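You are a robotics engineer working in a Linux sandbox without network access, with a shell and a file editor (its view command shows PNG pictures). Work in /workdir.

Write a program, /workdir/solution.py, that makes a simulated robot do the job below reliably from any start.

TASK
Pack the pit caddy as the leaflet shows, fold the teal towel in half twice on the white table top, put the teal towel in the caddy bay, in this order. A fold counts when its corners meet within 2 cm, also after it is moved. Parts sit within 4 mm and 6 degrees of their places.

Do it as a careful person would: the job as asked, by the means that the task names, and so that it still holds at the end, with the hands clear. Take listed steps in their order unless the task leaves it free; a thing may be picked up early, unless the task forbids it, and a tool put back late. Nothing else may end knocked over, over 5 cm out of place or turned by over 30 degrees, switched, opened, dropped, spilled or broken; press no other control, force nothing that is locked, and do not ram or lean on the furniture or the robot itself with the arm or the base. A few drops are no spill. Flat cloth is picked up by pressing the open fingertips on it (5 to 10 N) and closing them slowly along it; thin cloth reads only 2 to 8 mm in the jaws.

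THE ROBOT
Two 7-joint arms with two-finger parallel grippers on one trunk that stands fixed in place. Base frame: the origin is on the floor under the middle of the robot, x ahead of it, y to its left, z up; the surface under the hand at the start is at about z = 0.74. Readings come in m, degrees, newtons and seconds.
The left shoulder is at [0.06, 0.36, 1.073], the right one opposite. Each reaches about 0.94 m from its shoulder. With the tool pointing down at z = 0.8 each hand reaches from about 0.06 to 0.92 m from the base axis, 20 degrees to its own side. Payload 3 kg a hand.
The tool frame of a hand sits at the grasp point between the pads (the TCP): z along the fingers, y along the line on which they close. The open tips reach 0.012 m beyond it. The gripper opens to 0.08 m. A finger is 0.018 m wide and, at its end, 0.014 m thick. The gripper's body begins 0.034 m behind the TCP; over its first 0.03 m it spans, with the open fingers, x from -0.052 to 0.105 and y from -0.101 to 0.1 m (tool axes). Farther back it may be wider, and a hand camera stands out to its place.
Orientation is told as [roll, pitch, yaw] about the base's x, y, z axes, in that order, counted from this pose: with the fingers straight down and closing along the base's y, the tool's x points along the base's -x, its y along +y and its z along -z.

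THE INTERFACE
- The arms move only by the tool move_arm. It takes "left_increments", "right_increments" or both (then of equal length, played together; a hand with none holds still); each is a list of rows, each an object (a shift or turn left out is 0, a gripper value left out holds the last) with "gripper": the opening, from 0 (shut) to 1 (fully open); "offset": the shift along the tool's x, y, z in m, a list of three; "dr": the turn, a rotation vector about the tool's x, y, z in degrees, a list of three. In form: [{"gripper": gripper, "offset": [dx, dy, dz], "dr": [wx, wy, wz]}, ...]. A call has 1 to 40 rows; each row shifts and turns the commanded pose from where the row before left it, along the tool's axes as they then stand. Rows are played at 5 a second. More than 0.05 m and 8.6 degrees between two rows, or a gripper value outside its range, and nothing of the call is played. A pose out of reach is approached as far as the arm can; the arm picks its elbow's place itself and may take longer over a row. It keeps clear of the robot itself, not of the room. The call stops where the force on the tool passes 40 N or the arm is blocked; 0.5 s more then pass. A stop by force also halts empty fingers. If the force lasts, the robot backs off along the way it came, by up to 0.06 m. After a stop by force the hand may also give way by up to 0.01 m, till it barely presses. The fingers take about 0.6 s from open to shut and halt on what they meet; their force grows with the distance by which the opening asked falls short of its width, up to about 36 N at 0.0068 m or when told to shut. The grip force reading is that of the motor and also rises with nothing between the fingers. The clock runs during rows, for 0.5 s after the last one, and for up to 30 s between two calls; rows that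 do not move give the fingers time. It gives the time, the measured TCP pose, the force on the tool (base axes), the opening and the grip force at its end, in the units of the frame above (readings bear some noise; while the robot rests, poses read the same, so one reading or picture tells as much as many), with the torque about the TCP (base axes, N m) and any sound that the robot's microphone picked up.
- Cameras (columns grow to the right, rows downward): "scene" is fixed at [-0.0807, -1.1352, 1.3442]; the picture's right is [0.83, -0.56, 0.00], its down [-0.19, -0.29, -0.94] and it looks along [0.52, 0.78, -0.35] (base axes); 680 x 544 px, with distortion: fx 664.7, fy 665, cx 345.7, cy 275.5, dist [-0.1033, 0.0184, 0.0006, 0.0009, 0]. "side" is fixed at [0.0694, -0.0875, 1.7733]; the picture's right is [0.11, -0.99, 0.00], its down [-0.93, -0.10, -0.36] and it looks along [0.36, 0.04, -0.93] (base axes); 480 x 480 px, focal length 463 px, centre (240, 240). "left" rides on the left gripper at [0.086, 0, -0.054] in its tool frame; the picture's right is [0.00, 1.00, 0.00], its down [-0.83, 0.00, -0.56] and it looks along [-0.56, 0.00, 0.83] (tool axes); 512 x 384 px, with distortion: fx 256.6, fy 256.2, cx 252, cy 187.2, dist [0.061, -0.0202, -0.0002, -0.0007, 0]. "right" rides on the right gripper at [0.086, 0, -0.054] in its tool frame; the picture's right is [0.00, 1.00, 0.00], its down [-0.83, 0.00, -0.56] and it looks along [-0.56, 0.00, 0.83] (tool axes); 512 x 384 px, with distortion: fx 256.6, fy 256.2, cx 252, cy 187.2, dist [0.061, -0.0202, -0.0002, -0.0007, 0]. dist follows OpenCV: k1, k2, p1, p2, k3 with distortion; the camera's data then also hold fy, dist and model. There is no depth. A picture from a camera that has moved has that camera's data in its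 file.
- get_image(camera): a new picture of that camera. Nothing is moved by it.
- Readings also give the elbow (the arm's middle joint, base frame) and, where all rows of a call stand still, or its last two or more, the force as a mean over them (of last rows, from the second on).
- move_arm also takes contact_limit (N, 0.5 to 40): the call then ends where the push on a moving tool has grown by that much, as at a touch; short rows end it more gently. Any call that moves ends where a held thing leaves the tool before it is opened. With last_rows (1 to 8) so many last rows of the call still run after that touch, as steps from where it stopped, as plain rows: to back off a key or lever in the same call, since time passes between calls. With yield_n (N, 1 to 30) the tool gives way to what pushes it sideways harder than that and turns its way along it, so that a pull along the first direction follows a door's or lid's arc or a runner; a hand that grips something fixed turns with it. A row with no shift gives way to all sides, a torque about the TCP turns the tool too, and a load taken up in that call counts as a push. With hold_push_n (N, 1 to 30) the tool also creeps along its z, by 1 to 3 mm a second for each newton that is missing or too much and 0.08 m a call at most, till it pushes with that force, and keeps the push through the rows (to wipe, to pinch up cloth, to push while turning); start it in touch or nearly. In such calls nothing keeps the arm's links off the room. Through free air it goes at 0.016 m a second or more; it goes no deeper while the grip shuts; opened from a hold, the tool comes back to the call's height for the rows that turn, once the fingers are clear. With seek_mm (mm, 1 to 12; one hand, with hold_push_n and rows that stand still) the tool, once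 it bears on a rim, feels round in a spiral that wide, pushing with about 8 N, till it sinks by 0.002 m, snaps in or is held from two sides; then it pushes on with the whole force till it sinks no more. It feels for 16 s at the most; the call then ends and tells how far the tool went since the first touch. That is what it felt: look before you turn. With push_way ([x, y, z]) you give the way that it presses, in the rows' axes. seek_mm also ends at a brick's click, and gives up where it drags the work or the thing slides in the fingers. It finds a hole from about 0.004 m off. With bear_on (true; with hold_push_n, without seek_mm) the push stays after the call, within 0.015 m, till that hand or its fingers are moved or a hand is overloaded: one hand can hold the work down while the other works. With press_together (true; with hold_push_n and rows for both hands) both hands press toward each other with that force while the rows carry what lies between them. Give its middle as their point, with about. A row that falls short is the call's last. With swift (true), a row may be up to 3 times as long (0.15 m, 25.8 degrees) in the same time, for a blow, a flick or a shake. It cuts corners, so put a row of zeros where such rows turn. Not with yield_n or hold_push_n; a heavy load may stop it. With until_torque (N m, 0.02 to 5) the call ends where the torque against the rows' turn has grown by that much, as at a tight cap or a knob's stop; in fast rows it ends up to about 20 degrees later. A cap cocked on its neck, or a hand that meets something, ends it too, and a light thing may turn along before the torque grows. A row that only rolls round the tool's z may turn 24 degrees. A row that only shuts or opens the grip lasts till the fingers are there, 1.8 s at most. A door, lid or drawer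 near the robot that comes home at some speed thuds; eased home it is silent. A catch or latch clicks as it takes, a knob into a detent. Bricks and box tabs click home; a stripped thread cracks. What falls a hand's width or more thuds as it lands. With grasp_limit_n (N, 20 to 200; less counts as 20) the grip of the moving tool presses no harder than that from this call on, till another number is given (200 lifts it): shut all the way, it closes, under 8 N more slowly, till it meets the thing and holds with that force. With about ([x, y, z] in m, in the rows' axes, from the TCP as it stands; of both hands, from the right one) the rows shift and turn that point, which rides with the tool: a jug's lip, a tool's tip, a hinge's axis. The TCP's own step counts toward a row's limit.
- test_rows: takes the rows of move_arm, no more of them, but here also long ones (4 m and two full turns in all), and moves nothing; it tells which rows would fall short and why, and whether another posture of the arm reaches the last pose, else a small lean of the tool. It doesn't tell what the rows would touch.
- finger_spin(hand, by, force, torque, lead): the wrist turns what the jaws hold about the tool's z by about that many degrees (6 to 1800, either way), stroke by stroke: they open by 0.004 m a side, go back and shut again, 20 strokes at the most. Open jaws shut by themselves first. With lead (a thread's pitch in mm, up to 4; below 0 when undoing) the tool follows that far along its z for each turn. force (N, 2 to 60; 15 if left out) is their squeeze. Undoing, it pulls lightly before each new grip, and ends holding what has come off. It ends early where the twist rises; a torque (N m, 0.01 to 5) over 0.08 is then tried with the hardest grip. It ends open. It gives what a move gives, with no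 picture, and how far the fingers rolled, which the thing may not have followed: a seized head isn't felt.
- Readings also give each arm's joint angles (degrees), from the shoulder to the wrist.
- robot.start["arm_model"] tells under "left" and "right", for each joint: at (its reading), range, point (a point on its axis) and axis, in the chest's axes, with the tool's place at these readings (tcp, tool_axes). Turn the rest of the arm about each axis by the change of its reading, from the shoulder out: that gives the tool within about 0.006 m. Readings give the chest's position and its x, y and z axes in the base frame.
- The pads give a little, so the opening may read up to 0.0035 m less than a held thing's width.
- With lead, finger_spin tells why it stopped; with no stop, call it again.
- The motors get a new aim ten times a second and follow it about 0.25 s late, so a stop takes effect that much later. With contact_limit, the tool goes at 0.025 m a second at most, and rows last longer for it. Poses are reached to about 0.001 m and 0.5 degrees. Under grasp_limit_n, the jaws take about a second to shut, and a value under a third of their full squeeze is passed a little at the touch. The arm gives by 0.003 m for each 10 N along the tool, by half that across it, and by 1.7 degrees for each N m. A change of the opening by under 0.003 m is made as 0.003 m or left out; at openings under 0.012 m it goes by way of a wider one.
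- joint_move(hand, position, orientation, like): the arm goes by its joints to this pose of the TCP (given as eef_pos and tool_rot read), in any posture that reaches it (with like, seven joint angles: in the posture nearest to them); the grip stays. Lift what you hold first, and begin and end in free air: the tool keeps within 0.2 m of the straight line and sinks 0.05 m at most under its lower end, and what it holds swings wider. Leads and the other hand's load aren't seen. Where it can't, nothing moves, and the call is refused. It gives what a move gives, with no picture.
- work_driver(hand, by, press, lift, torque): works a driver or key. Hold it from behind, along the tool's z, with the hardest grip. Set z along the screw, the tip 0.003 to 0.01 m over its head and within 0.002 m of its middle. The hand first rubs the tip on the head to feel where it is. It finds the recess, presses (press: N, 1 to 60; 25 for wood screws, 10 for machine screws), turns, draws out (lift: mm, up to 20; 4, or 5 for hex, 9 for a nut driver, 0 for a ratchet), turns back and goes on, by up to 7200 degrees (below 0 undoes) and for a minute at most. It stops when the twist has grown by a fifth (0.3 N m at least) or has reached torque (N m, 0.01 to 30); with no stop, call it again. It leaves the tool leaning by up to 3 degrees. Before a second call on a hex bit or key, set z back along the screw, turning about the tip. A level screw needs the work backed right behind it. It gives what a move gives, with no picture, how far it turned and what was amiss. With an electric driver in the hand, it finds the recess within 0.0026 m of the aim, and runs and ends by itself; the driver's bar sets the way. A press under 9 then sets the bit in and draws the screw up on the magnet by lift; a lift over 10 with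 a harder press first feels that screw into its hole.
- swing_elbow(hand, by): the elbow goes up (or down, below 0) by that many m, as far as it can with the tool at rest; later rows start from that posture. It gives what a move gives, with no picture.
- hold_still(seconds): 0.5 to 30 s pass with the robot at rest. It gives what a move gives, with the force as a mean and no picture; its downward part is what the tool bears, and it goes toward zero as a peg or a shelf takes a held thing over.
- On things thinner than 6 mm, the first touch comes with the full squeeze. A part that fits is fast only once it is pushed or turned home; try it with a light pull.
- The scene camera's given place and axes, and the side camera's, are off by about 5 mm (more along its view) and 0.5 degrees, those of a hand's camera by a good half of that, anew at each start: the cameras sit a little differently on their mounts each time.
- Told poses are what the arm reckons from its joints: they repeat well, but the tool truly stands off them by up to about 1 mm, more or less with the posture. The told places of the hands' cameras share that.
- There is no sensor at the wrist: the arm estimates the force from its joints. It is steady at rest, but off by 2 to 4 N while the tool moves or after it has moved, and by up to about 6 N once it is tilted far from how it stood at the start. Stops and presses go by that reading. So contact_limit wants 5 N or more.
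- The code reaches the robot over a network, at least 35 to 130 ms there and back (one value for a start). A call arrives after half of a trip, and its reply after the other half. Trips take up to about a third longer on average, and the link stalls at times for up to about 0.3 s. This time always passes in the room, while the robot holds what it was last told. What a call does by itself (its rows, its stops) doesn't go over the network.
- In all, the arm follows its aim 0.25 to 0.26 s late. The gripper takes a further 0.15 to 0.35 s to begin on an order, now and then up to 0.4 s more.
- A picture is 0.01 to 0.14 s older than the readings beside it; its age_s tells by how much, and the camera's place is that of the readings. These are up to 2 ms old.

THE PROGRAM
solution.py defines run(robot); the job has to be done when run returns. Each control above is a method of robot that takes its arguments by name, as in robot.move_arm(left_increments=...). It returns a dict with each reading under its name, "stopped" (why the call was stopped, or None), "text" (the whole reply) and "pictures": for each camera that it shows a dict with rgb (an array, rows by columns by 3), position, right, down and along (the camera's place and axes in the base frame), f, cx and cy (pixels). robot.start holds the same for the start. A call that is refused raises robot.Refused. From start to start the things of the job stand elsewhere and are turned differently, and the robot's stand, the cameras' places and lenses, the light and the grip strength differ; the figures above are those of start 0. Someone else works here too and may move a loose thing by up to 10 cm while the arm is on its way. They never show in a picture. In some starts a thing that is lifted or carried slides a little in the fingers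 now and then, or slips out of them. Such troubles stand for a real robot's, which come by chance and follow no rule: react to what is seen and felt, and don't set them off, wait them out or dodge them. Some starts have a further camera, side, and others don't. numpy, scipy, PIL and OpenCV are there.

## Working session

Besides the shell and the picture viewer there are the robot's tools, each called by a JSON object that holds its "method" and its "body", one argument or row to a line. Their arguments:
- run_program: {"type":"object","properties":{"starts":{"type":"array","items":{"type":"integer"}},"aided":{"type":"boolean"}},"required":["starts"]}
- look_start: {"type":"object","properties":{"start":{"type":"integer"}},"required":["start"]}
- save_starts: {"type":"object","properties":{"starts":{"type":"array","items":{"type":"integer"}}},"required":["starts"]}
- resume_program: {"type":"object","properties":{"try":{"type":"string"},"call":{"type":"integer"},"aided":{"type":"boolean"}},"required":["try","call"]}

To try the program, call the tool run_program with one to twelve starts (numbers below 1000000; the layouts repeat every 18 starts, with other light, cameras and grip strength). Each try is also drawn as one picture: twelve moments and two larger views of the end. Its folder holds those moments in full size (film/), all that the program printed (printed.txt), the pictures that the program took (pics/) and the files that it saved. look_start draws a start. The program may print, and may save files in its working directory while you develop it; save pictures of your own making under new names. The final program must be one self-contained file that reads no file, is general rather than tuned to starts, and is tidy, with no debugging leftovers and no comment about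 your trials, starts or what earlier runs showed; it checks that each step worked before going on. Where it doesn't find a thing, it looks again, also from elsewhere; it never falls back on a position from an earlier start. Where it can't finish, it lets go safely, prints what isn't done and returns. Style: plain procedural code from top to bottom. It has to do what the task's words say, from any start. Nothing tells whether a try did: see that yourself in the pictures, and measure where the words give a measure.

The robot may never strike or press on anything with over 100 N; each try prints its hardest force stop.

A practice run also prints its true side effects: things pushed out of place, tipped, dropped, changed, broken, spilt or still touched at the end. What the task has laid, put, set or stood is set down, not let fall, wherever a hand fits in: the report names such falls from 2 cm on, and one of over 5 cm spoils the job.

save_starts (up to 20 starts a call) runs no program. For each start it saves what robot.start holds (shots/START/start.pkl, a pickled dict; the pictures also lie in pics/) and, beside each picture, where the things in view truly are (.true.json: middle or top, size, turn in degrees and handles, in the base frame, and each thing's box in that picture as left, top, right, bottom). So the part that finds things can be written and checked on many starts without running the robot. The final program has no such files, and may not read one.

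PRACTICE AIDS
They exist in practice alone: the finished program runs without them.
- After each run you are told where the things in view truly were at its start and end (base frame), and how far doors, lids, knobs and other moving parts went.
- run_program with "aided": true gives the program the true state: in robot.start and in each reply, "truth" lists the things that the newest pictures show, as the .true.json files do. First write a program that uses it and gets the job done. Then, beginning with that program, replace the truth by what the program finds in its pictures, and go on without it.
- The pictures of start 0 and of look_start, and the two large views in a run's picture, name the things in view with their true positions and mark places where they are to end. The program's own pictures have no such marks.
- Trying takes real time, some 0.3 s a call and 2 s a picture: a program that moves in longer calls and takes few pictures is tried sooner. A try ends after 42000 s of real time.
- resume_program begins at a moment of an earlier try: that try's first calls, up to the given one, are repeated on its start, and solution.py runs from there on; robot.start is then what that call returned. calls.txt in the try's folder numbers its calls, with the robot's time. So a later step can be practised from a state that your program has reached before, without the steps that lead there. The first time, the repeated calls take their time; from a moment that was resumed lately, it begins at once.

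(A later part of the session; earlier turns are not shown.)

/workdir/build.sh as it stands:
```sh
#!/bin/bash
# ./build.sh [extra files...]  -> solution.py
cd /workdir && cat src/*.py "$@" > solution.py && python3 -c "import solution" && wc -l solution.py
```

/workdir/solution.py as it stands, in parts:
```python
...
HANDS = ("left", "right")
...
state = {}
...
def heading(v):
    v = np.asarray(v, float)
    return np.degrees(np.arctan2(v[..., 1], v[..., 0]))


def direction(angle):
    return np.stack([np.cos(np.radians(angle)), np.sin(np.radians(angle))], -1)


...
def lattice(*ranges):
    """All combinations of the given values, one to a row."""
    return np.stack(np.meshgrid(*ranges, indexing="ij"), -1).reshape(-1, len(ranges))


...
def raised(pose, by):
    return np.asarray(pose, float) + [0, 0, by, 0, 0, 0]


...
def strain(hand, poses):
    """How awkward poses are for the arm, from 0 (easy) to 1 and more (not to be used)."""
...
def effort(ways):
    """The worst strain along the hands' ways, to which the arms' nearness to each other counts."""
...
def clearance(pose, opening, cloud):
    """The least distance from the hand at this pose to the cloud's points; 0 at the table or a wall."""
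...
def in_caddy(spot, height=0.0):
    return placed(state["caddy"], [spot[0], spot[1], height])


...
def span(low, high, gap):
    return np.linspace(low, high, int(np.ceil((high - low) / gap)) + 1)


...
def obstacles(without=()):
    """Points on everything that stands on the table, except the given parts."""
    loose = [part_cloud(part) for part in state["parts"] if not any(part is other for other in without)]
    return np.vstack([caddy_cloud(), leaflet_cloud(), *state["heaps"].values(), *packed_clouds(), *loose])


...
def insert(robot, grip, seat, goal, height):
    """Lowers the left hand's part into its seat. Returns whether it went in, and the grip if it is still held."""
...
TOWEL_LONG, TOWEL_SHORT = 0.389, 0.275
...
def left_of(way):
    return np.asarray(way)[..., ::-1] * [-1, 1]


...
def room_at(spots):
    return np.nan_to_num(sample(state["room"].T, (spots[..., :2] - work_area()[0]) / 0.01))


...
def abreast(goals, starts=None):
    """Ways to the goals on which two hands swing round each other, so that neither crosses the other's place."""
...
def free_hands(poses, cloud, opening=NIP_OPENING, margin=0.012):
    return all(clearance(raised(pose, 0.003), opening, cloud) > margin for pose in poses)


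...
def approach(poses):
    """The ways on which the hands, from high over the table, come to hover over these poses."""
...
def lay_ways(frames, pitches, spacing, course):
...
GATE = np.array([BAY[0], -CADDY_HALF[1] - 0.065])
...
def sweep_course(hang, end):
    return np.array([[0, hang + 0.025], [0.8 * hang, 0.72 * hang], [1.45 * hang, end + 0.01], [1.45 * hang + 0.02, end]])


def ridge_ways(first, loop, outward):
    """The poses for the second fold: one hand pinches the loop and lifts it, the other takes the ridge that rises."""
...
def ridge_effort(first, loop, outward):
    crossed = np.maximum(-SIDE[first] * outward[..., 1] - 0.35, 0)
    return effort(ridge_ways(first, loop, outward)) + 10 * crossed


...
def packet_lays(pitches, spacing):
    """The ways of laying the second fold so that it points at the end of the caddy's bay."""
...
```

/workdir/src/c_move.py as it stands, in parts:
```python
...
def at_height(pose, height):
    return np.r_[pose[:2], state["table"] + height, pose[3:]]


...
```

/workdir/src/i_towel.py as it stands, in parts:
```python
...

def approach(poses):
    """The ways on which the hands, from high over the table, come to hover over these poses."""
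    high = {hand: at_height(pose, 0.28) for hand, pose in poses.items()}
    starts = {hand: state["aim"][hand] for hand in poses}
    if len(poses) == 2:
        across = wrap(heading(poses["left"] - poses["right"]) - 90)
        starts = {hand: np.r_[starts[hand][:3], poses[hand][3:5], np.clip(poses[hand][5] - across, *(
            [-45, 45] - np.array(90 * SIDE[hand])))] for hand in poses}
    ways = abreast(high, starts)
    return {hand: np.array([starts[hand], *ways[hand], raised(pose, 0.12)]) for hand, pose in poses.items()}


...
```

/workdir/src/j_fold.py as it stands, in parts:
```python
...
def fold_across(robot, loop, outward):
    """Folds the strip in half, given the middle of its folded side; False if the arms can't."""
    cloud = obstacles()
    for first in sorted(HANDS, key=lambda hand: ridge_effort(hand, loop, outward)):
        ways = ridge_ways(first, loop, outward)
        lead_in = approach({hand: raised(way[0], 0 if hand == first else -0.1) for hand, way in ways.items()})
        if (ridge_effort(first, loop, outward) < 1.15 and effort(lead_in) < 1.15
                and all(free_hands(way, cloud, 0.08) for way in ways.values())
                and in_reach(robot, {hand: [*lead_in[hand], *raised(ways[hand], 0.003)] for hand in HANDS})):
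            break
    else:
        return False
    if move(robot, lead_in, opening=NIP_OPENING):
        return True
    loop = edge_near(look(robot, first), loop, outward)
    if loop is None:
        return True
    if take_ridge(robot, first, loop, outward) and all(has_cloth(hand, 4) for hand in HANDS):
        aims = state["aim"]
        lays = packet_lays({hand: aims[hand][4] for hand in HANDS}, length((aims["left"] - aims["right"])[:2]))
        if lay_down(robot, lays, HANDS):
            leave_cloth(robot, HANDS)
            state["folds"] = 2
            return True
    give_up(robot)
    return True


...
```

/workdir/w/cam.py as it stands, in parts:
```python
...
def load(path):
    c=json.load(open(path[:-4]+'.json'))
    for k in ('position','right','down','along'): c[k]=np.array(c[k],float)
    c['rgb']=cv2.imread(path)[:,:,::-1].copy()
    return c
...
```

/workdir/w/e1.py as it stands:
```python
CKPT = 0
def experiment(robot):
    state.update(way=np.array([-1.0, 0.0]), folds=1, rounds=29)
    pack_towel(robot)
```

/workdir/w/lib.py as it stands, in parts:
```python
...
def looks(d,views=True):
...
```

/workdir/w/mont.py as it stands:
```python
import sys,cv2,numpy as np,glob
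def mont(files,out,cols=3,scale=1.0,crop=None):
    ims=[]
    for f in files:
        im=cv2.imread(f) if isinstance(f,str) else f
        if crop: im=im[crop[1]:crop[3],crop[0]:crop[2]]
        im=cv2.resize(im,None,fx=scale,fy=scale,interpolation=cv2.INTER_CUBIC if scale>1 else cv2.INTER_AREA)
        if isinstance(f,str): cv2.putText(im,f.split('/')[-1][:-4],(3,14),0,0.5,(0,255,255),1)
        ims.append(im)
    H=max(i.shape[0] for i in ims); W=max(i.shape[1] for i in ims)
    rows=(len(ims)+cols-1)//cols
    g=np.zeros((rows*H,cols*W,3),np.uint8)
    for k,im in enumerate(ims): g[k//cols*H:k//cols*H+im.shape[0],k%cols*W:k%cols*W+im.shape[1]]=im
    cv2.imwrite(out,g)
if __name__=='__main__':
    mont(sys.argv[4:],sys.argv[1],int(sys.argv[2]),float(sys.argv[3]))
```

```bash
cd /workdir && cat src/e_find.py; head -12 runs/050_start0/log.txt | cut -c1-260
```

```text
# ---------------------------------------------------------------- finding the rigid things

def likeness(views, groups, feet, axes, in_view=0.03, unseen=0.0):
    """How well each pose (feet, axes) of a thing agrees with the views, from 0 to 1.

    A group is (points, their normals, layer name, whether that layer should be high).
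    Where less than the share in_view of a group shows, the rest counts as unseen.
    """
    product = np.ones(len(feet))
    for points, normals, name, wanted in groups:
        total, weight = np.zeros(len(feet)), np.zeros(len(feet))
        where = feet[:, None] + points @ axes.transpose(0, 2, 1)
        facing = normals @ axes.transpose(0, 2, 1)
        for view in views:
            value = sample(layer(view, name), project(view, where))
            share = np.maximum(np.sum(facing * unit(view["at"] - where), axis=-1) - 0.15, 0) * np.isfinite(value)
            total += np.sum(share * np.nan_to_num(value if wanted else 1 - value), axis=1)
            weight += share.sum(axis=1)
        missing = np.maximum(in_view * len(points) - weight, 0)
        product *= (total + unseen * missing) / (weight + missing)
    return product


def flat(points):
    return np.asarray(points, float), np.tile(UP, (len(points), 1))


def round_side(radius, heights, count=12):
    points = np.vstack([arc(radius, z, count=count) for z in heights])
    return points, unit(points * [1, 1, 0])


def joined(*patches):
    return np.vstack([patch[0] for patch in patches]), np.vstack([patch[1] for patch in patches])


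def box_face(axis, sign, points):
    points = np.insert(np.asarray(points, float), axis, sign * PACK_SIZE[axis] / 2, axis=1)
    return points + UP * PACK_SIZE[2] / 2, np.tile(sign * np.eye(3)[axis], (len(points), 1))


def part_looks(kind, colour):
    """Patches on a part's surface and what they look like."""
    if kind == "wheel":
        tyre, dish = arc(0.0255, WHEEL_HEIGHT, count=16), arc(0.016, WHEEL_HEIGHT - 0.002, count=12)
        under = [(points * [1, 1, -1] + UP * WHEEL_HEIGHT, -flat(points)[1]) for points in (tyre, dish)]
        return [(*joined(flat(tyre), under[0], round_side(WHEEL_RADIUS, [0.007, 0.018])), "dark", True),
                (*joined(flat(dish), under[1]), "white", True)]
    if kind == "pack":
        faces = [box_face(1, sign, lattice([-0.009, 0.009], [-0.043, -0.02, 0.02, 0.043])) for sign in (-1, 1)]
        faces += [box_face(2, sign, lattice([-0.009, 0.009], [-0.02, -0.007, 0.007, 0.02])) for sign in (-1, 1)]
        faces += [box_face(0, sign, lattice([-0.02, 0.0, 0.02], [-0.043, -0.02, 0.043])) for sign in (-1, 1)]
        labels = [box_face(0, sign, lattice([-0.015, 0.0, 0.015], [-0.007, 0.019, 0.035])) for sign in (-1, 1)]
        corners = lattice([-0.021, 0.021], [-0.032, 0.032], [0.096])
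        return [(*joined(*faces), colour, True), (*joined(*labels, flat(corners)), colour, False)]
    cap = joined(round_side(0.008, [0.063, 0.071], 8), flat(arc(0.005, 0.074, count=8)))
    shoulder = arc(0.0125, 0.0545, count=12)
    plain = joined(round_side(0.014, [0.008, 0.022]), (shoulder, unit(shoulder * [1, 1, 0] + 0.015 * UP)))
    return [(*joined(cap, round_side(0.0135, [0.035, 0.045])), colour, True), (*cap, colour, True),
            (*plain, "white", True)]


def part_edges(kind, colour, foot, axes, view):
    """The edges by which a part is fitted in a view."""
    eye = (view["at"] - foot) @ axes
    toward = heading(eye)
    edges = []

    def add(points, shift, name="pale", least=0.12):
        edges.append((project(view, foot + points @ axes.T), project(view, foot + (points + shift) @ axes.T),
                      name, least))

    def outward(points):
        return unit(points * [1, 1, 0]) * 0.001

    if kind == "wheel":
        face = WHEEL_HEIGHT if eye[2] > WHEEL_HEIGHT / 2 else 0.0
        dish = arc(DISH_RADIUS, face, count=72)
        add(dish, -outward(dish), least=0.25)
    elif kind == "pack":
        sign = np.sign(eye[0])
        label = np.c_[np.full(4, sign * PACK_SIZE[0] / 2), LABEL]
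        for a, b in zip(label, np.roll(label, 1, axis=0)):
            add(segment(a, b, 12)[1:-1], (label.mean(axis=0) - (a + b) / 2) * 0.05, least=0.2)
        shows = np.sign(eye - UP * PACK_SIZE[2] / 2) * (np.abs(eye - UP * PACK_SIZE[2] / 2) > PACK_SIZE / 2)
        for along in range(3):
            i, j = (along + 1) % 3, (along + 2) % 3
            for a, b in lattice([-1, 1], [-1, 1]):
                corner = a * np.eye(3)[i] + b * np.eye(3)[j]
                line = (corner * (PACK_SIZE / 2 - PACK_ROUNDING) + UP * PACK_SIZE[2] / 2
                        + segment(-0.4, 0.4, 10)[:, None] * PACK_SIZE[along] * np.eye(3)[along])
                add(line, -corner * 0.001, colour, 0.35 if (shows[i] == a) != (shows[j] == b) else np.inf)
    else:
        wide = np.degrees(np.arccos(min(0.014 / np.hypot(*eye[:2]), 0.9))) * 0.8
        add(arc(0.014, BAND[1], toward - wide, toward + wide, 14), UP * 0.001)
        add(arc(0.014, BAND[0], toward - wide, toward + wide, 14), -UP * 0.001)
        add(arc(0.0086, CAP[0], toward - 65, toward + 65, 10), -UP * 0.001)
        for sign in (-1, 1):
            side = np.r_[direction(toward + sign * wide / 0.8), 0]
            add(segment(BAND[0] + 0.002, BAND[1] - 0.002, 8)[:, None] * UP + 0.014 * side, -0.001 * side, colour, 0.3)
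            add(segment(CAP[0] + 0.003, CAP[1] - 0.002, 6)[:, None] * UP + 0.0086 * side, -0.001 * side, colour, 0.3)
    return edges


def refit(views, part, leeway=(0.004, 0.004, 0, 0, 0, 5), frame=np.eye(3), reaches=(6, 4, 3, 2)):
    """The part fitted to the views' edges, and the share of them that it meets.

    Leeway is given as three shifts along and three turns about the axes of the frame.
    """
    pivot = part["foot"] + part["axes"] @ UP * HEIGHTS[part["kind"]] * 0.7

    def posed(change):
        twist = Rotation.from_rotvec(frame @ change[3:], degrees=True).as_matrix()
        return pivot + frame @ change[:3] + twist @ (part["foot"] - pivot), twist @ part["axes"]

    def outline(change, view):
        return part_edges(part["kind"], part["colour"], *posed(change), view)

    change, share = fit_outline(views, outline, np.zeros(6), leeway, reaches)
    foot, axes = posed(change)
    return {**part, "foot": foot, "axes": axes}, share


def part_likeness(views, part, above=-1.0, **options):
    """The likeness of a part at its pose, going by what lies more than above over its foot."""
    looks = [(points[points[:, 2] > above], normals[points[:, 2] > above], name, wanted)
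             for points, normals, name, wanted in part_looks(part["kind"], part["colour"])]
    return float(likeness(views, looks, part["foot"][None], part["axes"][None], **options)[0])


def middle_of(part):
    return part["foot"] + part["axes"] @ UP * HEIGHTS[part["kind"]] / 2


def stands(part):
    return part["axes"][2, 2] > 0.7


def resting_poses(kind, upright):
    """The ways in which a part can rest on a level: its axes and the height of its middle."""
    if upright:
        ways = [(np.eye(3), HEIGHTS[kind] / 2, 180 if kind == "pack" else 1)]
    elif kind == "pack":
        ways = [(turn(0, 90), PACK_SIZE[0] / 2, 360), (turn(0, 0, 90), PACK_SIZE[1] / 2, 360)]
    else:
        ways = [(turn(0, 90), WHEEL_RADIUS if kind == "wheel" else 0.014, 180 if kind == "wheel" else 360)]
    return [(turn(yaw) @ axes, height) for axes, height, turns in ways for yaw in range(0, turns, 12)]


def resting_at(part, cell, axes, height):
    """The part with these axes and its middle at that height over the cell."""
    return {**part, "foot": cell + UP * height - axes @ UP * HEIGHTS[part["kind"]] / 2, "axes": axes}


def search_parts(views, kind, colour, count, cells, upright):
    """The likeliest poses of a kind of part on these cells, each with a score."""
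    near = np.zeros(len(cells), bool)
    for view in views:
        gap = cv2.distanceTransform(np.uint8(~(layer(view, colour) > 0.6)), cv2.DIST_L2, 3)
        where = cells + UP * (HEIGHTS[kind] * 0.8 if upright else 0.02)
        slack = 0.026 if kind == "wheel" else 0.003 if upright else 0.015
        near |= sample(gap, project(view, where)) < slack * view["focal"][0] / np.linalg.norm(where - view["at"], axis=1)
    cells = cells[near]
    if not len(cells):
        return []
    blank, looks, ways = {"kind": kind, "colour": colour}, part_looks(kind, colour), resting_poses(kind, upright)
    scores = np.array([likeness(views, looks, resting_at(blank, cells, *way)["foot"], way[0][None]) for way in ways])
    found = []
    for _ in range(count + 2):
        way, cell = np.unravel_index(scores.argmax(), scores.shape)
        if scores[way, cell] < 0.15:
            break
        part, share = refit(views, resting_at(blank, cells[cell], *ways[way]))
        found.append({**part, "score": part_likeness(views, part) * (0.3 + 0.7 * share)})
        scores[:, np.linalg.norm(cells - cells[cell], axis=1) < (0.045 if kind == "wheel" else 0.026)] = 0
    return found


def find_parts(views, kind, colour, count, cells):
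    """Up to count parts of a kind, standing or fallen over on these cells (points on a level), best first."""
    found = []
    for upright in (True, False):
        candidates, found = found + search_parts(views, kind, colour, count, cells, upright), []
        for part in sorted(candidates, key=lambda part: -part["score"]):
            apart = 0.026 if all(map(stands, found + [part])) else 0.045
            if part["score"] > 0.3 and all(np.linalg.norm(middle_of(part) - middle_of(other)) > apart for other in found):
                found.append(part)
        if sum(part["score"] > 0.65 for part in found) >= count:
            break
    return found[:count]


def caddy_edges(frame, view):
    edges = []

    def add(points, shift, name, least):
        edges.append((project(view, placed(frame, points)), project(view, placed(frame, points + shift)), name, least))

    for spot in RINGS.values():
        for radius, way in ((RING_RADII[1], -1), (RING_RADII[0], 1)):
            circle = arc(radius, RING_TOP, count=24)
            add(circle + np.r_[spot, 0], way * unit(circle * [1, 1, 0]) / 1000, "strong", 0.035)
    eye = (view["at"] - placed(frame, np.zeros(3))) @ turn(frame[2])
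    corners = [arc(1.0, 0, first, first + 90, 6) for first in range(0, 360, 90)]
    middles = [np.r_[np.sign(corner[2, :2]) * (CADDY_HALF - CADDY_CORNER), 0] for corner in corners]
    line = np.vstack([np.vstack([segment(middles[k - 1], middles[k], 30)[1:-1], np.tile(middles[k], (6, 1))])
                      for k in range(4)])
    out = np.vstack([np.vstack([np.tile(corner[0], (28, 1)), corner]) for corner in corners])
    rim, foot = line + out * CADDY_CORNER + UP * RIM_HEIGHT, line + out * (CADDY_CORNER - FOOT_INSET) + UP * FOOT_HEIGHT
    outside = np.sum((eye - rim) * out, axis=1) / eye[2]
    add(rim, -out / 1000, "ruddy", np.where(outside < 0.06, 0.06, np.inf))
    add(foot, -out / 1000, "ruddy", np.where(outside < 0.06, np.inf, 0.04))
    return edges


def refit_caddy(views, frame, reaches=(6, 4, 3, 2)):
    views = [covered(view, packed_clouds(frame)) for view in views]
    return fit_outline(views, caddy_edges, frame, [0.004, 0.004, 2.0], reaches)


def find_caddy(views):
    """The caddy's place and yaw, or None."""
    cells = block([0.1, -0.9, state["table"] + 0.02], [1.0, 0.9, state["table"] + 0.02], 0.005)
    rows = len(np.unique(cells[:, 0]))
    red = np.nan_to_num(np.array([sample(layer(view, "red"), project(view, cells)) for view in views])).max(axis=0)
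    mass = ndimage.uniform_filter(red.reshape(rows, -1), 50).ravel()
    middle = cells[mass.argmax()]
    inner = lattice(span(-0.138, 0.138, 0.046), span(-0.118, 0.118, 0.04), [0.03])
    inner = inner[(np.abs(inner[:, :2]) > CADDY_HALF - 0.02).any(axis=1)]
    looks = [(*flat(inner), "white", False), (*flat(inner * [1.17, 1.2, 1]), "red", False)]
    frames = lattice(span(-0.06, 0.06, 0.006), span(-0.06, 0.06, 0.006), np.arange(-90, 90, 3.0))
    frames[:, :2] += middle[:2]
    feet = np.c_[frames[:, :2], np.full(len(frames), state["table"])]
    scores = likeness(views, looks, feet, Rotation.from_euler("z", frames[:, 2:], degrees=True).as_matrix())
    alike = np.abs(frames[:, 2] - frames[scores.argmax(), 2]) < 20
    best = np.median(frames[alike & (scores >= 0.97 * scores.max())], axis=0)
    fits = [refit_caddy(views, best + [0, 0, flip], (8, 6, 4, 3, 2)) for flip in (0, 180)]
    frame, share = max(fits, key=lambda fit: fit[1])
    return np.r_[frame[:2], wrap(frame[2])] if share > 0.5 else None


def find_leaflet(views):
    """The middle of the leaflet's foot and its yaw, from its six red pictures; or None."""
    def on_sheet(spots):
        spots = np.array(spots, float)
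        return (np.c_[0.5 * spots[:, 1], spots[:, 0], 0.866 * spots[:, 1]], np.tile([-0.866, 0, 0.5], (len(spots), 1)))

    pictures = [lattice([left - wide, left, left + wide], [up - 0.01, up + 0.01]) for left, up, wide in
                ((0.145, 0.043, 0.022), (0.008, 0.05, 0.035), (-0.135, 0.035, 0.036), (-0.135, 0.07, 0.036),
                 (0.145, 0.178, 0.03), (0.0, 0.17, 0.016), (-0.13, 0.173, 0.026))]
    blank = np.vstack([lattice([0.195, 0.08, -0.075, -0.193], [0.03, 0.06, 0.165]),
                       lattice([0.145, 0.0, -0.135], [0.004, 0.139])])
    looks = [(*on_sheet(np.vstack(pictures)), "red", True), (*on_sheet(blank), "red", False)]
    frames = lattice(span(0.1, 0.55, 0.012), span(-0.45, 0.45, 0.015), [-24, -12, 0, 12, 24]) + state["caddy"] * [1, 1, 0]
    for reach in ((0.015, 0.02, 10), (0.005, 0.005, 2), None):
        feet = np.c_[frames[:, :2], np.full(len(frames), state["table"])]
        scores = likeness(views, looks, feet, Rotation.from_euler("z", frames[:, 2:], degrees=True).as_matrix(), 0.4)
        frame = frames[scores.argmax()]
        if reach:
            frames = frame + lattice(*[np.linspace(-r, r, 9) for r in reach])
    return frame if scores.max() > 0.4 else None


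def heap_cloud(views, colour, cells, tallest):
    """Points in a heap of cloth: above the cells, wherever all views show its colour."""
    def shown(points):
        seen = np.array([sample(layer(view, colour), project(view, points)) for view in views])
        return np.isfinite(seen).any(axis=0) & ~(seen < 0.4).any(axis=0)

    cells = cells[shown(cells)]
    points = np.vstack([cells + UP * height for height in span(0.005, tallest, 0.012)])
    return points[shown(points)]
   2 1057.6 SWING {hand:left,by:0.2} [0.2311, 0.285, 1.341] [0.122, -0.3662, 1.394]
   3 1058.5 SWING {hand:right,by:0.2} [0.2311, 0.285, 1.341] [0.122, -0.3662, 1.394]
   6 1060.6 TRUE [ 0.513 -0.432  0.741  0.519 -0.431  0.741  0.521 -0.038  0.742  0.518 -0.036  0.741] [0.006 0.393 0.004 0.396 0.394 0.395]
   6 1060.6 RECT [391. 137. 392. 135.] 5.8 -> [[ 0.388  -0.2338], [-1.      0.0008]]
   6 1060.6 clean_edge -> None 
   6 1060.6 > fold_across  [ 0.388  -0.2338] [-1.      0.0008]
   6 1060.6 fold_across -> False 
   6 1060.6 > spread_once
   7 1060.6   in_reach -> True 
   7 1060.6  plan_pair -> [5.182, {left:[{tip:[ 0.5206 -0.038 ],inward:[-0.7074 -0.7068],angle:91.46,score:0.9917,index:262}, -180, 89.69, 12],right:[{tip:[ 0.5184 -0.4291],inward:[-0.6913  0.7226],angle:95.45,score:0.8904,index:67}, 133.7, 89.69, 12]}] 
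  12 1068.3    move None [] [l, [ 0.4799 -0.0436  0.7594], [ 2.3 -0.2 -0.2], 0.0499]
  13 1070.0    move None [] [l, [ 0.4798 -0.0447  0.7572], [ 0.  -2.7  5.5], 0.0038, [0.28 0.26 0.06], [  0.2  11.4 -90.3]]
```

```bash
cd /workdir && ./build.sh w/dev.py w/exp.py w/e1.py && cat > w/t8.py <<'EOF'
import sys; sys.path.insert(0,'/workdir')
import pickle, numpy as np
import solution as S
from solution import *
S.log=lambda *a: None
f=open('runs/050_start0/looks.pkl','rb'); L=pickle.load(f); L2=pickle.load(f)
st=pickle.load(open('runs/050_start0/state.pkl','rb')); state.update(st); state['aim']=L2['state']['aim']
loop=np.array([0.388,-0.234]); out=np.array([-1.,0])
cloud=obstacles()
for first in HANDS:
    ways=ridge_ways(first,loop,out)
    lead_in = approach({hand: raised(way[0], 0 if hand == first else -0.1) for hand, way in ways.items()})
    print(first, ridge_effort(first,loop,out), effort(lead_in), [free_hands(w,cloud,.08) for w in ways.values()])
    for h in HANDS: print(h); print(ways[h]); print([clearance(raised(p,.003),.08,cloud) for p in ways[h]]); print(lead_in[h]); print(strain(h,lead_in[h]))
    print([effort({h:lead_in[h][k:k+1] for h in HANDS}) for k in range(6)])
EOF
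python3 w/t8.py
```

```text
2288 solution.py
left 0.7972592314003686 1.3408419653922847 [True, True]
left
[[  0.3986  -0.234    0.7539   0.     -15.       0.    ]
 [  0.3986  -0.234    0.8389   0.     -20.       0.    ]
 [  0.3986  -0.234    0.8389   0.     -20.       0.    ]]
[0.03, 0.03, 0.03]
[[  0.5201  -0.0293   1.0999   0.     -15.     -90.    ]
 [  0.4544  -0.0699   1.0799   0.     -15.     -67.5   ]
 [  0.412   -0.1255   1.06     0.     -15.     -45.    ]
 [  0.3947  -0.1839   1.04     0.     -15.     -22.5   ]
 [  0.3986  -0.234    1.02     0.     -15.       0.    ]
 [  0.3986  -0.234    0.8739   0.     -15.       0.    ]]
[0.     0.     0.     0.     0.0293 0.0293]
right
[[  0.574  -0.234   0.865   0.    -33.    180.   ]
 [  0.544  -0.234   0.845   0.    -33.    180.   ]
 [  0.504  -0.234   0.805   0.    -33.    180.   ]]
[0.03, 0.03, 0.03]
[[  0.5198  -0.3694   1.1001   0.     -33.      90.    ]
 [  0.5686  -0.3461   1.0801   0.     -33.     112.5   ]
 [  0.5942  -0.3078   1.06     0.     -33.     135.    ]
 [  0.5947  -0.2668   1.04     0.     -33.     157.5   ]
 [  0.574   -0.234    1.02     0.     -33.     180.    ]
 [  0.574   -0.234    0.885    0.     -33.     180.    ]]
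[0.     0.     0.     0.     0.3828 0.3828]
[np.float64(0.0), np.float64(0.0), np.float64(0.0), np.float64(0.35608417931394154), np.float64(1.3408419653922847), np.float64(0.6696300023857087)]
right 1.6743751471275472 1.7443358115878544 [True, True]
left
[[   0.574   -0.234    0.865    0.     -33.    -180.   ]
 [   0.544   -0.234    0.845    0.     -33.    -180.   ]
 [   0.504   -0.234    0.805    0.     -33.    -180.   ]]
[0.03, 0.03, 0.03]
[[   0.5201   -0.0293    1.0999    0.      -33.      -90.    ]
 [   0.5688   -0.07      1.0799    0.      -33.     -112.5   ]
 [   0.5943   -0.1256    1.06      0.      -33.     -135.    ]
 [   0.5947   -0.1839    1.04      0.      -33.     -157.5   ]
 [   0.574    -0.234     1.02      0.      -33.     -180.    ]
 [   0.574    -0.234     0.885     0.      -33.     -180.    ]]
[0.     0.     0.6666 1.3078 1.7443 1.6692]
right
[[  0.3986  -0.234    0.7539   0.     -15.       0.    ]
 [  0.3986  -0.234    0.8389   0.     -20.       0.    ]
 [  0.3986  -0.234    0.8389   0.     -20.       0.    ]]
[0.03, 0.03, 0.03]
[[  0.5198  -0.3694   1.1001   0.     -15.      90.    ]
 [  0.4543  -0.3461   1.0801   0.     -15.      67.5   ]
 [  0.412   -0.3078   1.06     0.     -15.      45.    ]
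 [  0.3947  -0.2668   1.04     0.     -15.      22.5   ]
 [  0.3986  -0.234    1.02     0.     -15.       0.    ]
 [  0.3986  -0.234    0.8739   0.     -15.       0.    ]]
[0.     0.     0.4516 0.6804 0.6289 0.9031]
[np.float64(0.0), np.float64(0.0), np.float64(0.666570247901179), np.float64(1.307818888243738), np.float64(1.7443358115878544), np.float64(1.6692336772317244)]
```

```bash
cd /workdir && python3 - <<'EOF'
import re
p='src/i_towel.py'; s=open(p).read()
s=s.replace('''def approach(poses):
    """The ways on which the hands, from high over the table, come to hover over these poses."""
    high = {hand: at_height(pose, 0.28) for hand, pose in poses.items()}''','''def approach(poses, height=0.26):
    """The ways on which the hands, from high over the table, come to hover over these poses."""
    high = {hand: at_height(pose, height) for hand, pose in poses.items()}''')
open(p,'w').write(s)
p='src/j_fold.py'; s=open(p).read()
s=s.replace('''for hand, way in ways.items()})
        if (ridge_effort''','''for hand, way in ways.items()}, 0.17)
        if (ridge_effort''')
s=s.replace('''and all(free_hands(way, cloud, 0.08) for way in ways.values())''','''and all(free_hands([*lead_in[hand], *ways[hand]], cloud, 0.08) for hand in HANDS)''')
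open(p,'w').write(s)
EOF
./build.sh w/dev.py w/exp.py w/e1.py
```

```text
2288 solution.py
```

{"method": "resume_program", "body": {
  "try": "038_start0",
  "call": 665,
  "aided": true
}}

```text
start 0: the program ran to its end; ended at 1094 s after 20 calls; force stops 0; side effects: none; picture: runs/051_start0/film.png
truly, at the start (base frame, m): white dish wheel middle [0.401, -0.104, 0.752], turned -163.0 degrees; white dish wheel middle [0.381, -0.009, 0.752], turned -73.0 degrees; white dish wheel middle [0.522, -0.069, 0.752], turned 60.0 degrees; white dish wheel middle [0.614, -0.023, 0.752], turned -75.0 degrees; red oil bottle middle [0.305, -0.12, 0.784], turned 99.0 degrees; yellow oil bottle middle [0.663, 0.083, 0.784], turned 179.0 degrees; green oil bottle middle [0.4, -0.232, 0.784], turned -148.0 degrees; purple oil bottle middle [0.53, -0.155, 0.784], turned -168.0 degrees; short race pack middle [0.52, -0.224, 0.788], turned -136.0 degrees; short race pack middle [0.629, -0.112, 0.788], turned -123.0 degrees; teal towel middle [0.697, -0.257, 0.759], its own corners [[0.663, -0.213, 0.744], [0.61, -0.301, 0.741], [0.785, -0.3, 0.741], [0.756, -0.135, 0.741]], 24% lying open; white table top top [0.6, -0.25, 0.74], turned -90.0 degrees; caddy bay top [0.408, 0.18, 0.744], turned -90.0 degrees; leaflet middle [0.795, 0.13, 0.873], turned -88.0 degrees; pit caddy middle [0.46, 0.18, 0.799], turned -90.0 degrees; yellow club t-shirt middle [0.475, -0.608, 0.776], its own corners (two of the hem, then the upper outer ends) [[0.396, -0.607, 0.742], [0.468, -0.597, 0.742], [0.522, -0.7, 0.741], [0.42, -0.525, 0.741]], the middle of its top edge [0.556, -0.62, 0.745], 19% lying open
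truly, at the end (base frame, m): white dish wheel middle [0.554, 0.269, 0.831], turned 177.0 degrees; white dish wheel middle [0.554, 0.268, 0.756], turned -114.0 degrees; white dish wheel middle [0.553, 0.269, 0.806], turned -73.0 degrees; white dish wheel middle [0.554, 0.268, 0.781], turned 116.0 degrees; red oil bottle middle [0.528, 0.209, 0.788], turned 39.0 degrees; yellow oil bottle middle [0.58, 0.209, 0.788], turned 119.0 degrees; green oil bottle middle [0.528, 0.079, 0.788], turned -116.0 degrees; purple oil bottle middle [0.58, 0.079, 0.788], turned 163.0 degrees; short race pack middle [0.554, 0.122, 0.792], turned 90.0 degrees; short race pack middle [0.554, 0.165, 0.792], turned -90.0 degrees; teal towel middle [0.465, -0.225, 0.753], its own corners [[0.524, -0.241, 0.741], [0.537, -0.267, 0.743], [0.536, -0.197, 0.742], [0.523, -0.23, 0.741]], 20% lying open; white table top top [0.6, -0.25, 0.74], turned -90.0 degrees; caddy bay top [0.408, 0.18, 0.744], turned -90.0 degrees; yellow club t-shirt middle [0.475, -0.608, 0.776], its own corners (two of the hem, then the upper outer ends) [[0.396, -0.607, 0.742], [0.468, -0.597, 0.742], [0.522, -0.7, 0.741], [0.42, -0.525, 0.741]], the middle of its top edge [0.556, -0.62, 0.745], 19% lying open; pit caddy middle [0.46, 0.18, 0.799], turned -90.0 degrees
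Traceback (most recent call last):
  File "solution.py", line 2185, in run
    _packed_state(r); experiment(r)
                      ~~~~~~~~~~^^^
  File "solution.py", line 2288, in experiment
    pack_towel(robot)
    ~~~~~~~~~~^^^^^^^
  File "solution.py", line 2030, in pack_towel
    fold_towel(robot)
    ~~~~~~~~~~^^^^^^^
  File "solution.py", line 1954, in fold_towel
    raise Unfinished("the towel could not be folded neatly")
<run_path>.Unfinished: the towel could not be folded neatly
```

```bash
cd /workdir && cat runs/051_start0/log.txt | cut -c1-260 | head -40; ls runs/051_start0 runs/051_start0/pics
```

```text
   2 1057.6 SWING {hand:left,by:0.2} [0.231, 0.2851, 1.341] [0.122, -0.366, 1.394]
   3 1058.5 SWING {hand:right,by:0.2} [0.231, 0.2851, 1.341] [0.122, -0.366, 1.394]
   6 1060.6 TRUE [ 0.513 -0.432  0.741  0.519 -0.431  0.741  0.521 -0.038  0.742  0.518 -0.036  0.741] [0.006 0.393 0.004 0.396 0.394 0.395]
   6 1060.6 RECT [391. 136. 392. 134.] 5.4 -> [[ 0.3883 -0.2338], [-1.     -0.0005]]
   6 1060.6 clean_edge -> None 
   6 1060.6 > fold_across  [ 0.3883 -0.2338] [-1.     -0.0005]
   7 1060.6  in_reach -> True 
   9 1068.2  edge_near view9l [ 0.3883 -0.2338] [-1.     -0.0005] -> [ 0.3978 -0.2338] 
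   9 1068.2  > take_ridge  left [ 0.3978 -0.2338] [-1.     -0.0005]
  11 1069.7    move None [] [l, [ 0.4075 -0.2332  0.7579], [ 1.1 -2.4  1.7], 0.0499]
  12 1071.4    move None [] [l, [ 0.4083 -0.234   0.7568], [ 1.5 -3.   6.6], 0.0038, [0.32 0.25 0.1 ], [ -0.2 -15.1  -0.2]]
  13 1077.8   nip  left [  0.4084  -0.2338   0.7539   0.     -15.       0.0291] -> True {left:0.0038,right:0.0499} 
  17 1087.8  take_ridge -> True 
  17 1087.8  lay_down -> False [-1.  0.] [  0.41  -0.23   0.97   0.21 -19.86   0.01] [  0.52  -0.23   0.97  -0.1  -15.94 180.03] 
  17 1087.8  > give_up 
  20 1094.2  give_up -> None 
  20 1094.2 fold_across -> True 
  20 1094.2 Traceback (most recent call last):
  File "solution.py", line 2185, in run
    _packed_state(r); experiment(r)
                      ~~~~~~~~~~^^^
  File "solution.py", line 2288, in experiment
    pack_towel(robot)
    ~~~~~~~~~~^^^^^^^
  File "solution.py", line 2030, in pack_towel
    fold_towel(robot)
    ~~~~~~~~~~^^^^^^^
  File "solution.py", line 1954, in fold_towel
    raise Unfinished("the towel could not be folded neatly")
<run_path>.Unfinished: the towel could not be folded neatly

runs/051_start0:
calls.txt
film
film.png
log.txt
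looks.pkl
pics
printed.txt
s01_see.png
solution.py
state.pkl

runs/051_start0/pics:
722_right.json
722_right.png
727_left.json
727_left.png
728_right.json
728_right.png
731_left.json
731_left.png
```

View /workdir/runs/051_start0/film.png

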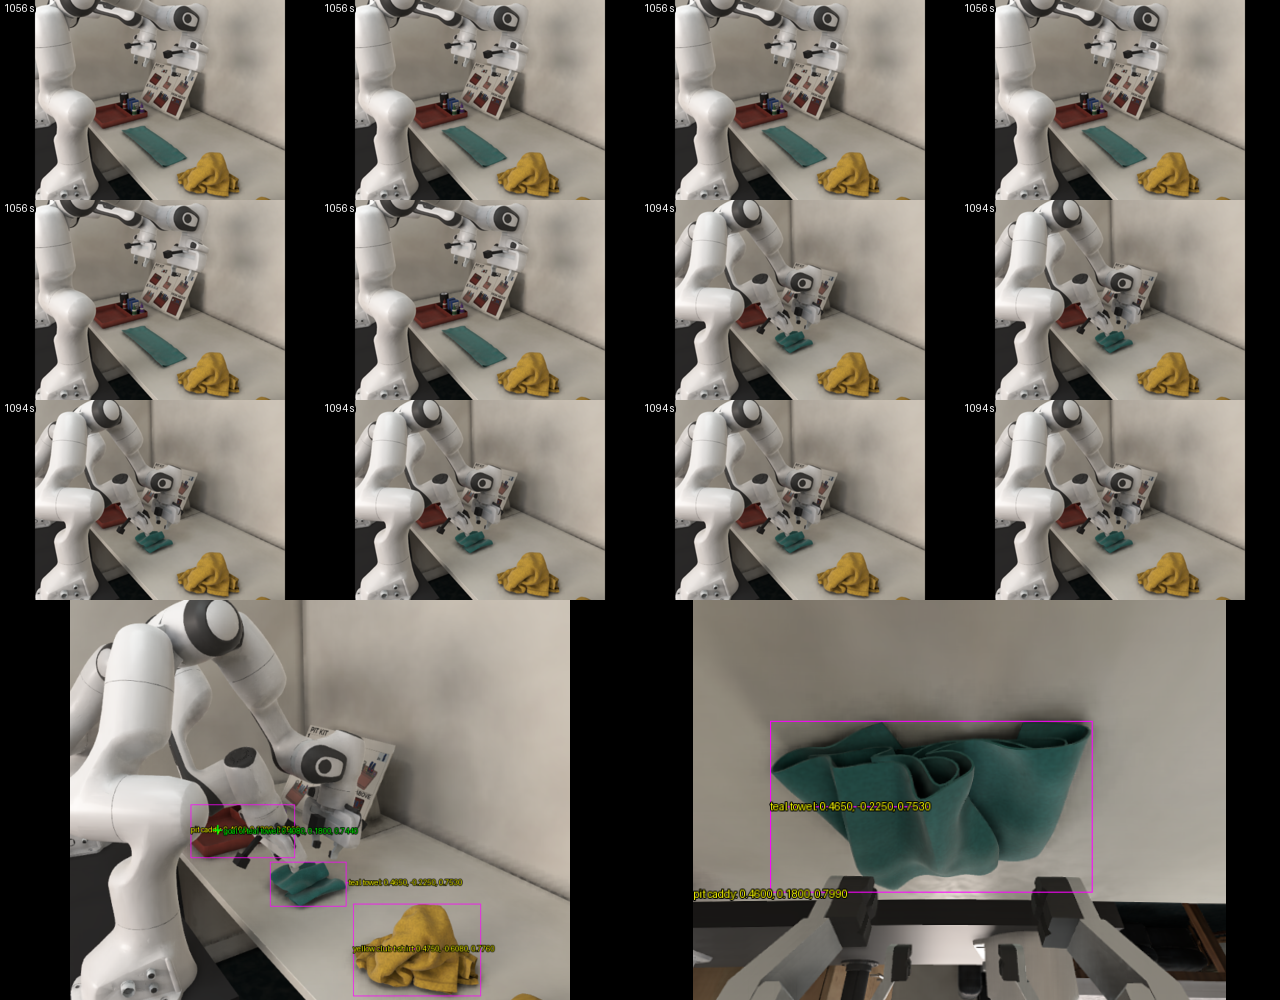

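```bash
cd /workdir && cat > w/t8.py <<'EOF'
import sys; sys.path.insert(0,'/workdir')
import pickle, numpy as np
import solution as S
from solution import *
S.log=lambda *a: None
st=pickle.load(open('runs/051_start0/state.pkl','rb')); state.update(st)
state['aim']={'left':np.array([.408,-.234,.97,0,-19.86,0]),'right':np.array([.52,-.234,.97,0,-15.94,180.])}
pitches={'left':-19.86,'right':-15.94}; spacing=.112
course = sweep_course(TOWEL_LONG / 2 - 0.022, 0.014)
print(course, state['caddy'], in_caddy(GATE))
before, aside, askew, lead = lattice(span(0.07, 0.19, 0.02), span(-0.04, 0.1, 0.02), np.arange(-30, 31, 10), [-1, 1]).T
way = direction(state["caddy"][2] + 90 + askew)
ends = in_caddy(GATE)[:2] - way * before[:, None] - left_of(way) * aside[:, None]
frames = np.c_[ends, heading(way * lead[:, None]), lead]
rim = lattice(np.linspace(-course[-1, 0], 0, 4), [-0.08, 0.08])
room = room_at(ends[:, None] + way[:, None] * rim[:, :1] + left_of(way)[:, None] * rim[:, 1:]).min(axis=1)
print(len(frames),(room>.01).sum(), room.max())
lays=packet_lays(pitches,spacing); print(len(lays))
fit=(room > 0.01) & (np.abs(frames[:, 2]) < 115) & (np.abs(aside) < 0.6 * before)
w=lay_ways(frames[fit],pitches,spacing,course); e=effort(w); print(np.sort(e)[:10])
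for k in np.argsort(e)[:3]: print(frames[fit][k], e[k], w['left'][k], w['right'][k])
cloud=obstacles()
for c,f,ways in sorted(lays,key=lambda l:l[0])[:10]:
    print(round(c,2), f, [free_hands(w[:0:-1],cloud) for w in ways.values()], effort(abreast({h:w[0] for h,w in ways.items()})))
cv2.imwrite('w/b.png', cv2.resize(np.uint8(np.clip(state['room'][::-1,::-1]*2500,0,255)),None,fx=4,fy=4,interpolation=0))
EOF
python3 w/t8.py; python3 w/mont.py w/a.png 2 1 runs/051_start0/pics/731_left.png w/b.png
```

```text
[[0.     0.1975]
 [0.138  0.1242]
 [0.2501 0.024 ]
 [0.2701 0.014 ]] [0.4609 0.1806 0.0789] [ 0.4092 -0.0122  0.74  ]
882 564 0.11910968843807337
0
[1.407  1.4172 1.4202 1.4252 1.4263 1.4296 1.437  1.4407 1.4415 1.444 ]
[ 0.3694 -0.1622 90.0789  1.    ] 1.4069560116210247 [[  0.3137  -0.4324   0.9518   0.     -19.86     0.0789]
 [  0.3136  -0.2944   0.8785   0.     -19.86     0.0789]
 [  0.3134  -0.1823   0.7783   0.     -19.86     0.0789]
 [  0.3134  -0.1623   0.7683   0.     -19.86     0.0789]] [[  0.4257  -0.4323   0.9515   0.     -15.94   180.0789]
 [  0.4256  -0.2943   0.8782   0.     -15.94   180.0789]
 [  0.4254  -0.1822   0.778    0.     -15.94   180.0789]
 [  0.4254  -0.1622   0.768    0.     -15.94   180.0789]]
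[ 0.3869 -0.1622 90.0789  1.    ] 1.4172133623046312 [[  0.3312  -0.4324   0.9518   0.     -19.86     0.0789]
 [  0.3311  -0.2944   0.8785   0.     -19.86     0.0789]
 [  0.3309  -0.1823   0.7783   0.     -19.86     0.0789]
 [  0.3309  -0.1623   0.7683   0.     -19.86     0.0789]] [[  0.4432  -0.4323   0.9515   0.     -15.94   180.0789]
 [  0.4431  -0.2943   0.8782   0.     -15.94   180.0789]
 [  0.4429  -0.1821   0.778    0.     -15.94   180.0789]
 [  0.4429  -0.1621   0.768    0.     -15.94   180.0789]]
[ 0.3694 -0.1822 90.0789  1.    ] 1.420168885625865 [[  0.3138  -0.4524   0.9518   0.     -19.86     0.0789]
 [  0.3136  -0.3144   0.8785   0.     -19.86     0.0789]
 [  0.3134  -0.2023   0.7783   0.     -19.86     0.0789]
 [  0.3134  -0.1823   0.7683   0.     -19.86     0.0789]] [[  0.4258  -0.4523   0.9515   0.     -15.94   180.0789]
 [  0.4256  -0.3143   0.8782   0.     -15.94   180.0789]
 [  0.4254  -0.2022   0.778    0.     -15.94   180.0789]
 [  0.4254  -0.1822   0.768    0.     -15.94   180.0789]]
```

View /workdir/w/a.png

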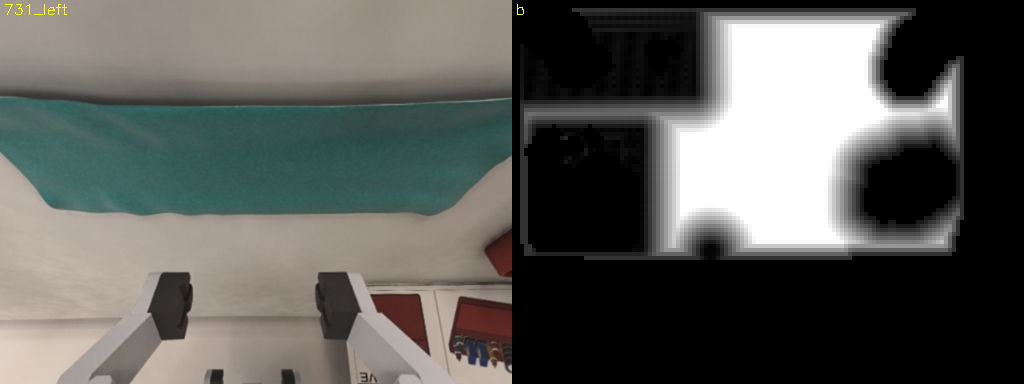

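```bash
cd /workdir && sed -n '/^def experiment/,$p' runs/044_start0/solution.py; grep -n "def fold2\|def sweep" runs/044_start0/solution.py; cut -c1-230 runs/044_start0/log.txt | tail -30
```

```text
def experiment(robot):
    p = fingertips_down([0.393, -0.234], 0, -15)
    q = fingertips_down([0.505, -0.234], 180, -33)
    hop(robot, {"right": np.r_[0.62, -0.4, 1.05, 0, -15, 150]}, opening=0.08)
    hop(robot, {"left": np.r_[0.42, -0.1, 1.0, 0, -15, 0]}, opening=0.05)
    go(robot, "left", raised(p, 0.1))
    nip(robot, "left", p); T(robot, "nip")
    go(robot, "left", raised(p, 0.085) + [0, 0, 0, 0, -5, 0], step=0.01)
    log(effort({"left": state["aim"]["left"][None], "right": raised(q, 0.04)[None]}), effort({"left": state["aim"]["left"][None], "right": raised(q, 0.10)[None]}))
    go(robot, "right", raised(q, 0.2) + [0.08, 0, 0, 0, 0, 0], raised(q, 0.10) + [0.05, 0, 0, 0, 0, 0], raised(q, 0.05)); hsnap(robot, "right", "open")
    note(robot.move_arm(right_increments=[{"gripper": g} for g in np.linspace(0.7, 0, 4)])); hsnap(robot, "right", "shut"); T(robot, "grip"); sc(robot)
    a, b = state["aim"]["left"], state["aim"]["right"]; R = turn(0, -17)
    b2 = pose_from(a[:3] + R @ (b[:3] - a[:3]), R @ tool_axes(b)); b2[5] = b[5]; log(a, b, b2)
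    move(robot, {"left": [raised(a, 0.13)], "right": [raised(b2, 0.13)]}, step=0.015)
    T(robot, "hang"); sc(robot); hsnap(robot, "right", "hang")
    move(robot, {h: [state["aim"][h] + [0.0, -0.13, 0, 0, 0, 0]] for h in HANDS}, step=0.015)
    sweep_lay(robot, HANDS, np.array([0, 1.0]), 0.172, 0.014); T(robot, "laid"); hsnap(robot, "right", "laid")
    leave_cloth(robot, HANDS); hsnap(robot, "right", "left")
    see_towel(robot)
1939:def sweep_lay(robot, hands, way, hang, end=0.012):
   5 1066.8  move None [] [l, [ 0.3987 -0.2343  0.7592], [ 0.8 -2.1  0.6], 0.0499]
   6 1068.5  move None [] [l, [ 0.3987 -0.2347  0.7568], [-0.2 -1.7  5.7], 0.0042, [0.28 0.22 0.17], [ -0.4 -15.1   0.3]]
   7 1078.5 nip  left [  0.3986  -0.234    0.7539   0.     -15.       0.    ] -> True 
   8 1078.5 nip [ 0.502 -0.425  0.741  0.504 -0.423  0.741  0.505 -0.047  0.742  0.503 -0.043  0.741] [0.003 0.376 0.005 0.382 0.378 0.38 ] {left:0.0042,right:0.08}
   9 1080.8 0.8605 0.5856
  14 1091.0 grip [ 0.497 -0.384  0.741  0.5   -0.38   0.741  0.501 -0.087  0.742  0.498 -0.082  0.741] [0.005 0.293 0.006 0.302 0.297 0.298] {left:0.0042,right:0.0042}
  15 1091.0 [  0.3985  -0.2343   0.8388   0.2891 -19.9422   0.    ] [  0.5041  -0.2341   0.8051   0.0187 -33.0188 179.9125] [  0.5094  -0.2341   0.8375  -0.0079 -16.0188 179.9125]
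  17 1094.1 hang [ 0.526 -0.238  0.778  0.534 -0.233  0.793  0.536 -0.23   0.79   0.528 -0.238  0.782] [0.018 0.005 0.014 0.004 0.018 0.013] {left:0.0042,right:0.0042}
  22 1104.6 laid [ 0.544 -0.246  0.743  0.545 -0.238  0.743  0.546 -0.225  0.742  0.538 -0.245  0.742] [0.008 0.013 0.022 0.006 0.021 0.01 ] {left:0.0042,right:0.0042}
  27 1108.8 TEXT left hand out of reach, approached as far as the arm can: row 6 (row 6: the arm would meet the other arm; short by 0.004 m and 0.0 degrees)
  33 1123.4 SWING {hand:left,by:0.2} [0.1851, 0.2191, 1.34] [0.122, -0.366, 1.394]
  34 1124.3 SWING {hand:right,by:0.2} [0.1851, 0.2191, 1.34] [0.122, -0.366, 1.394]
  36 1125.2 TRUE [ 0.544 -0.246  0.742  0.545 -0.238  0.743  0.546 -0.225  0.742  0.538 -0.245  0.742] [0.008 0.013 0.022 0.006 0.021 0.01 ]
```

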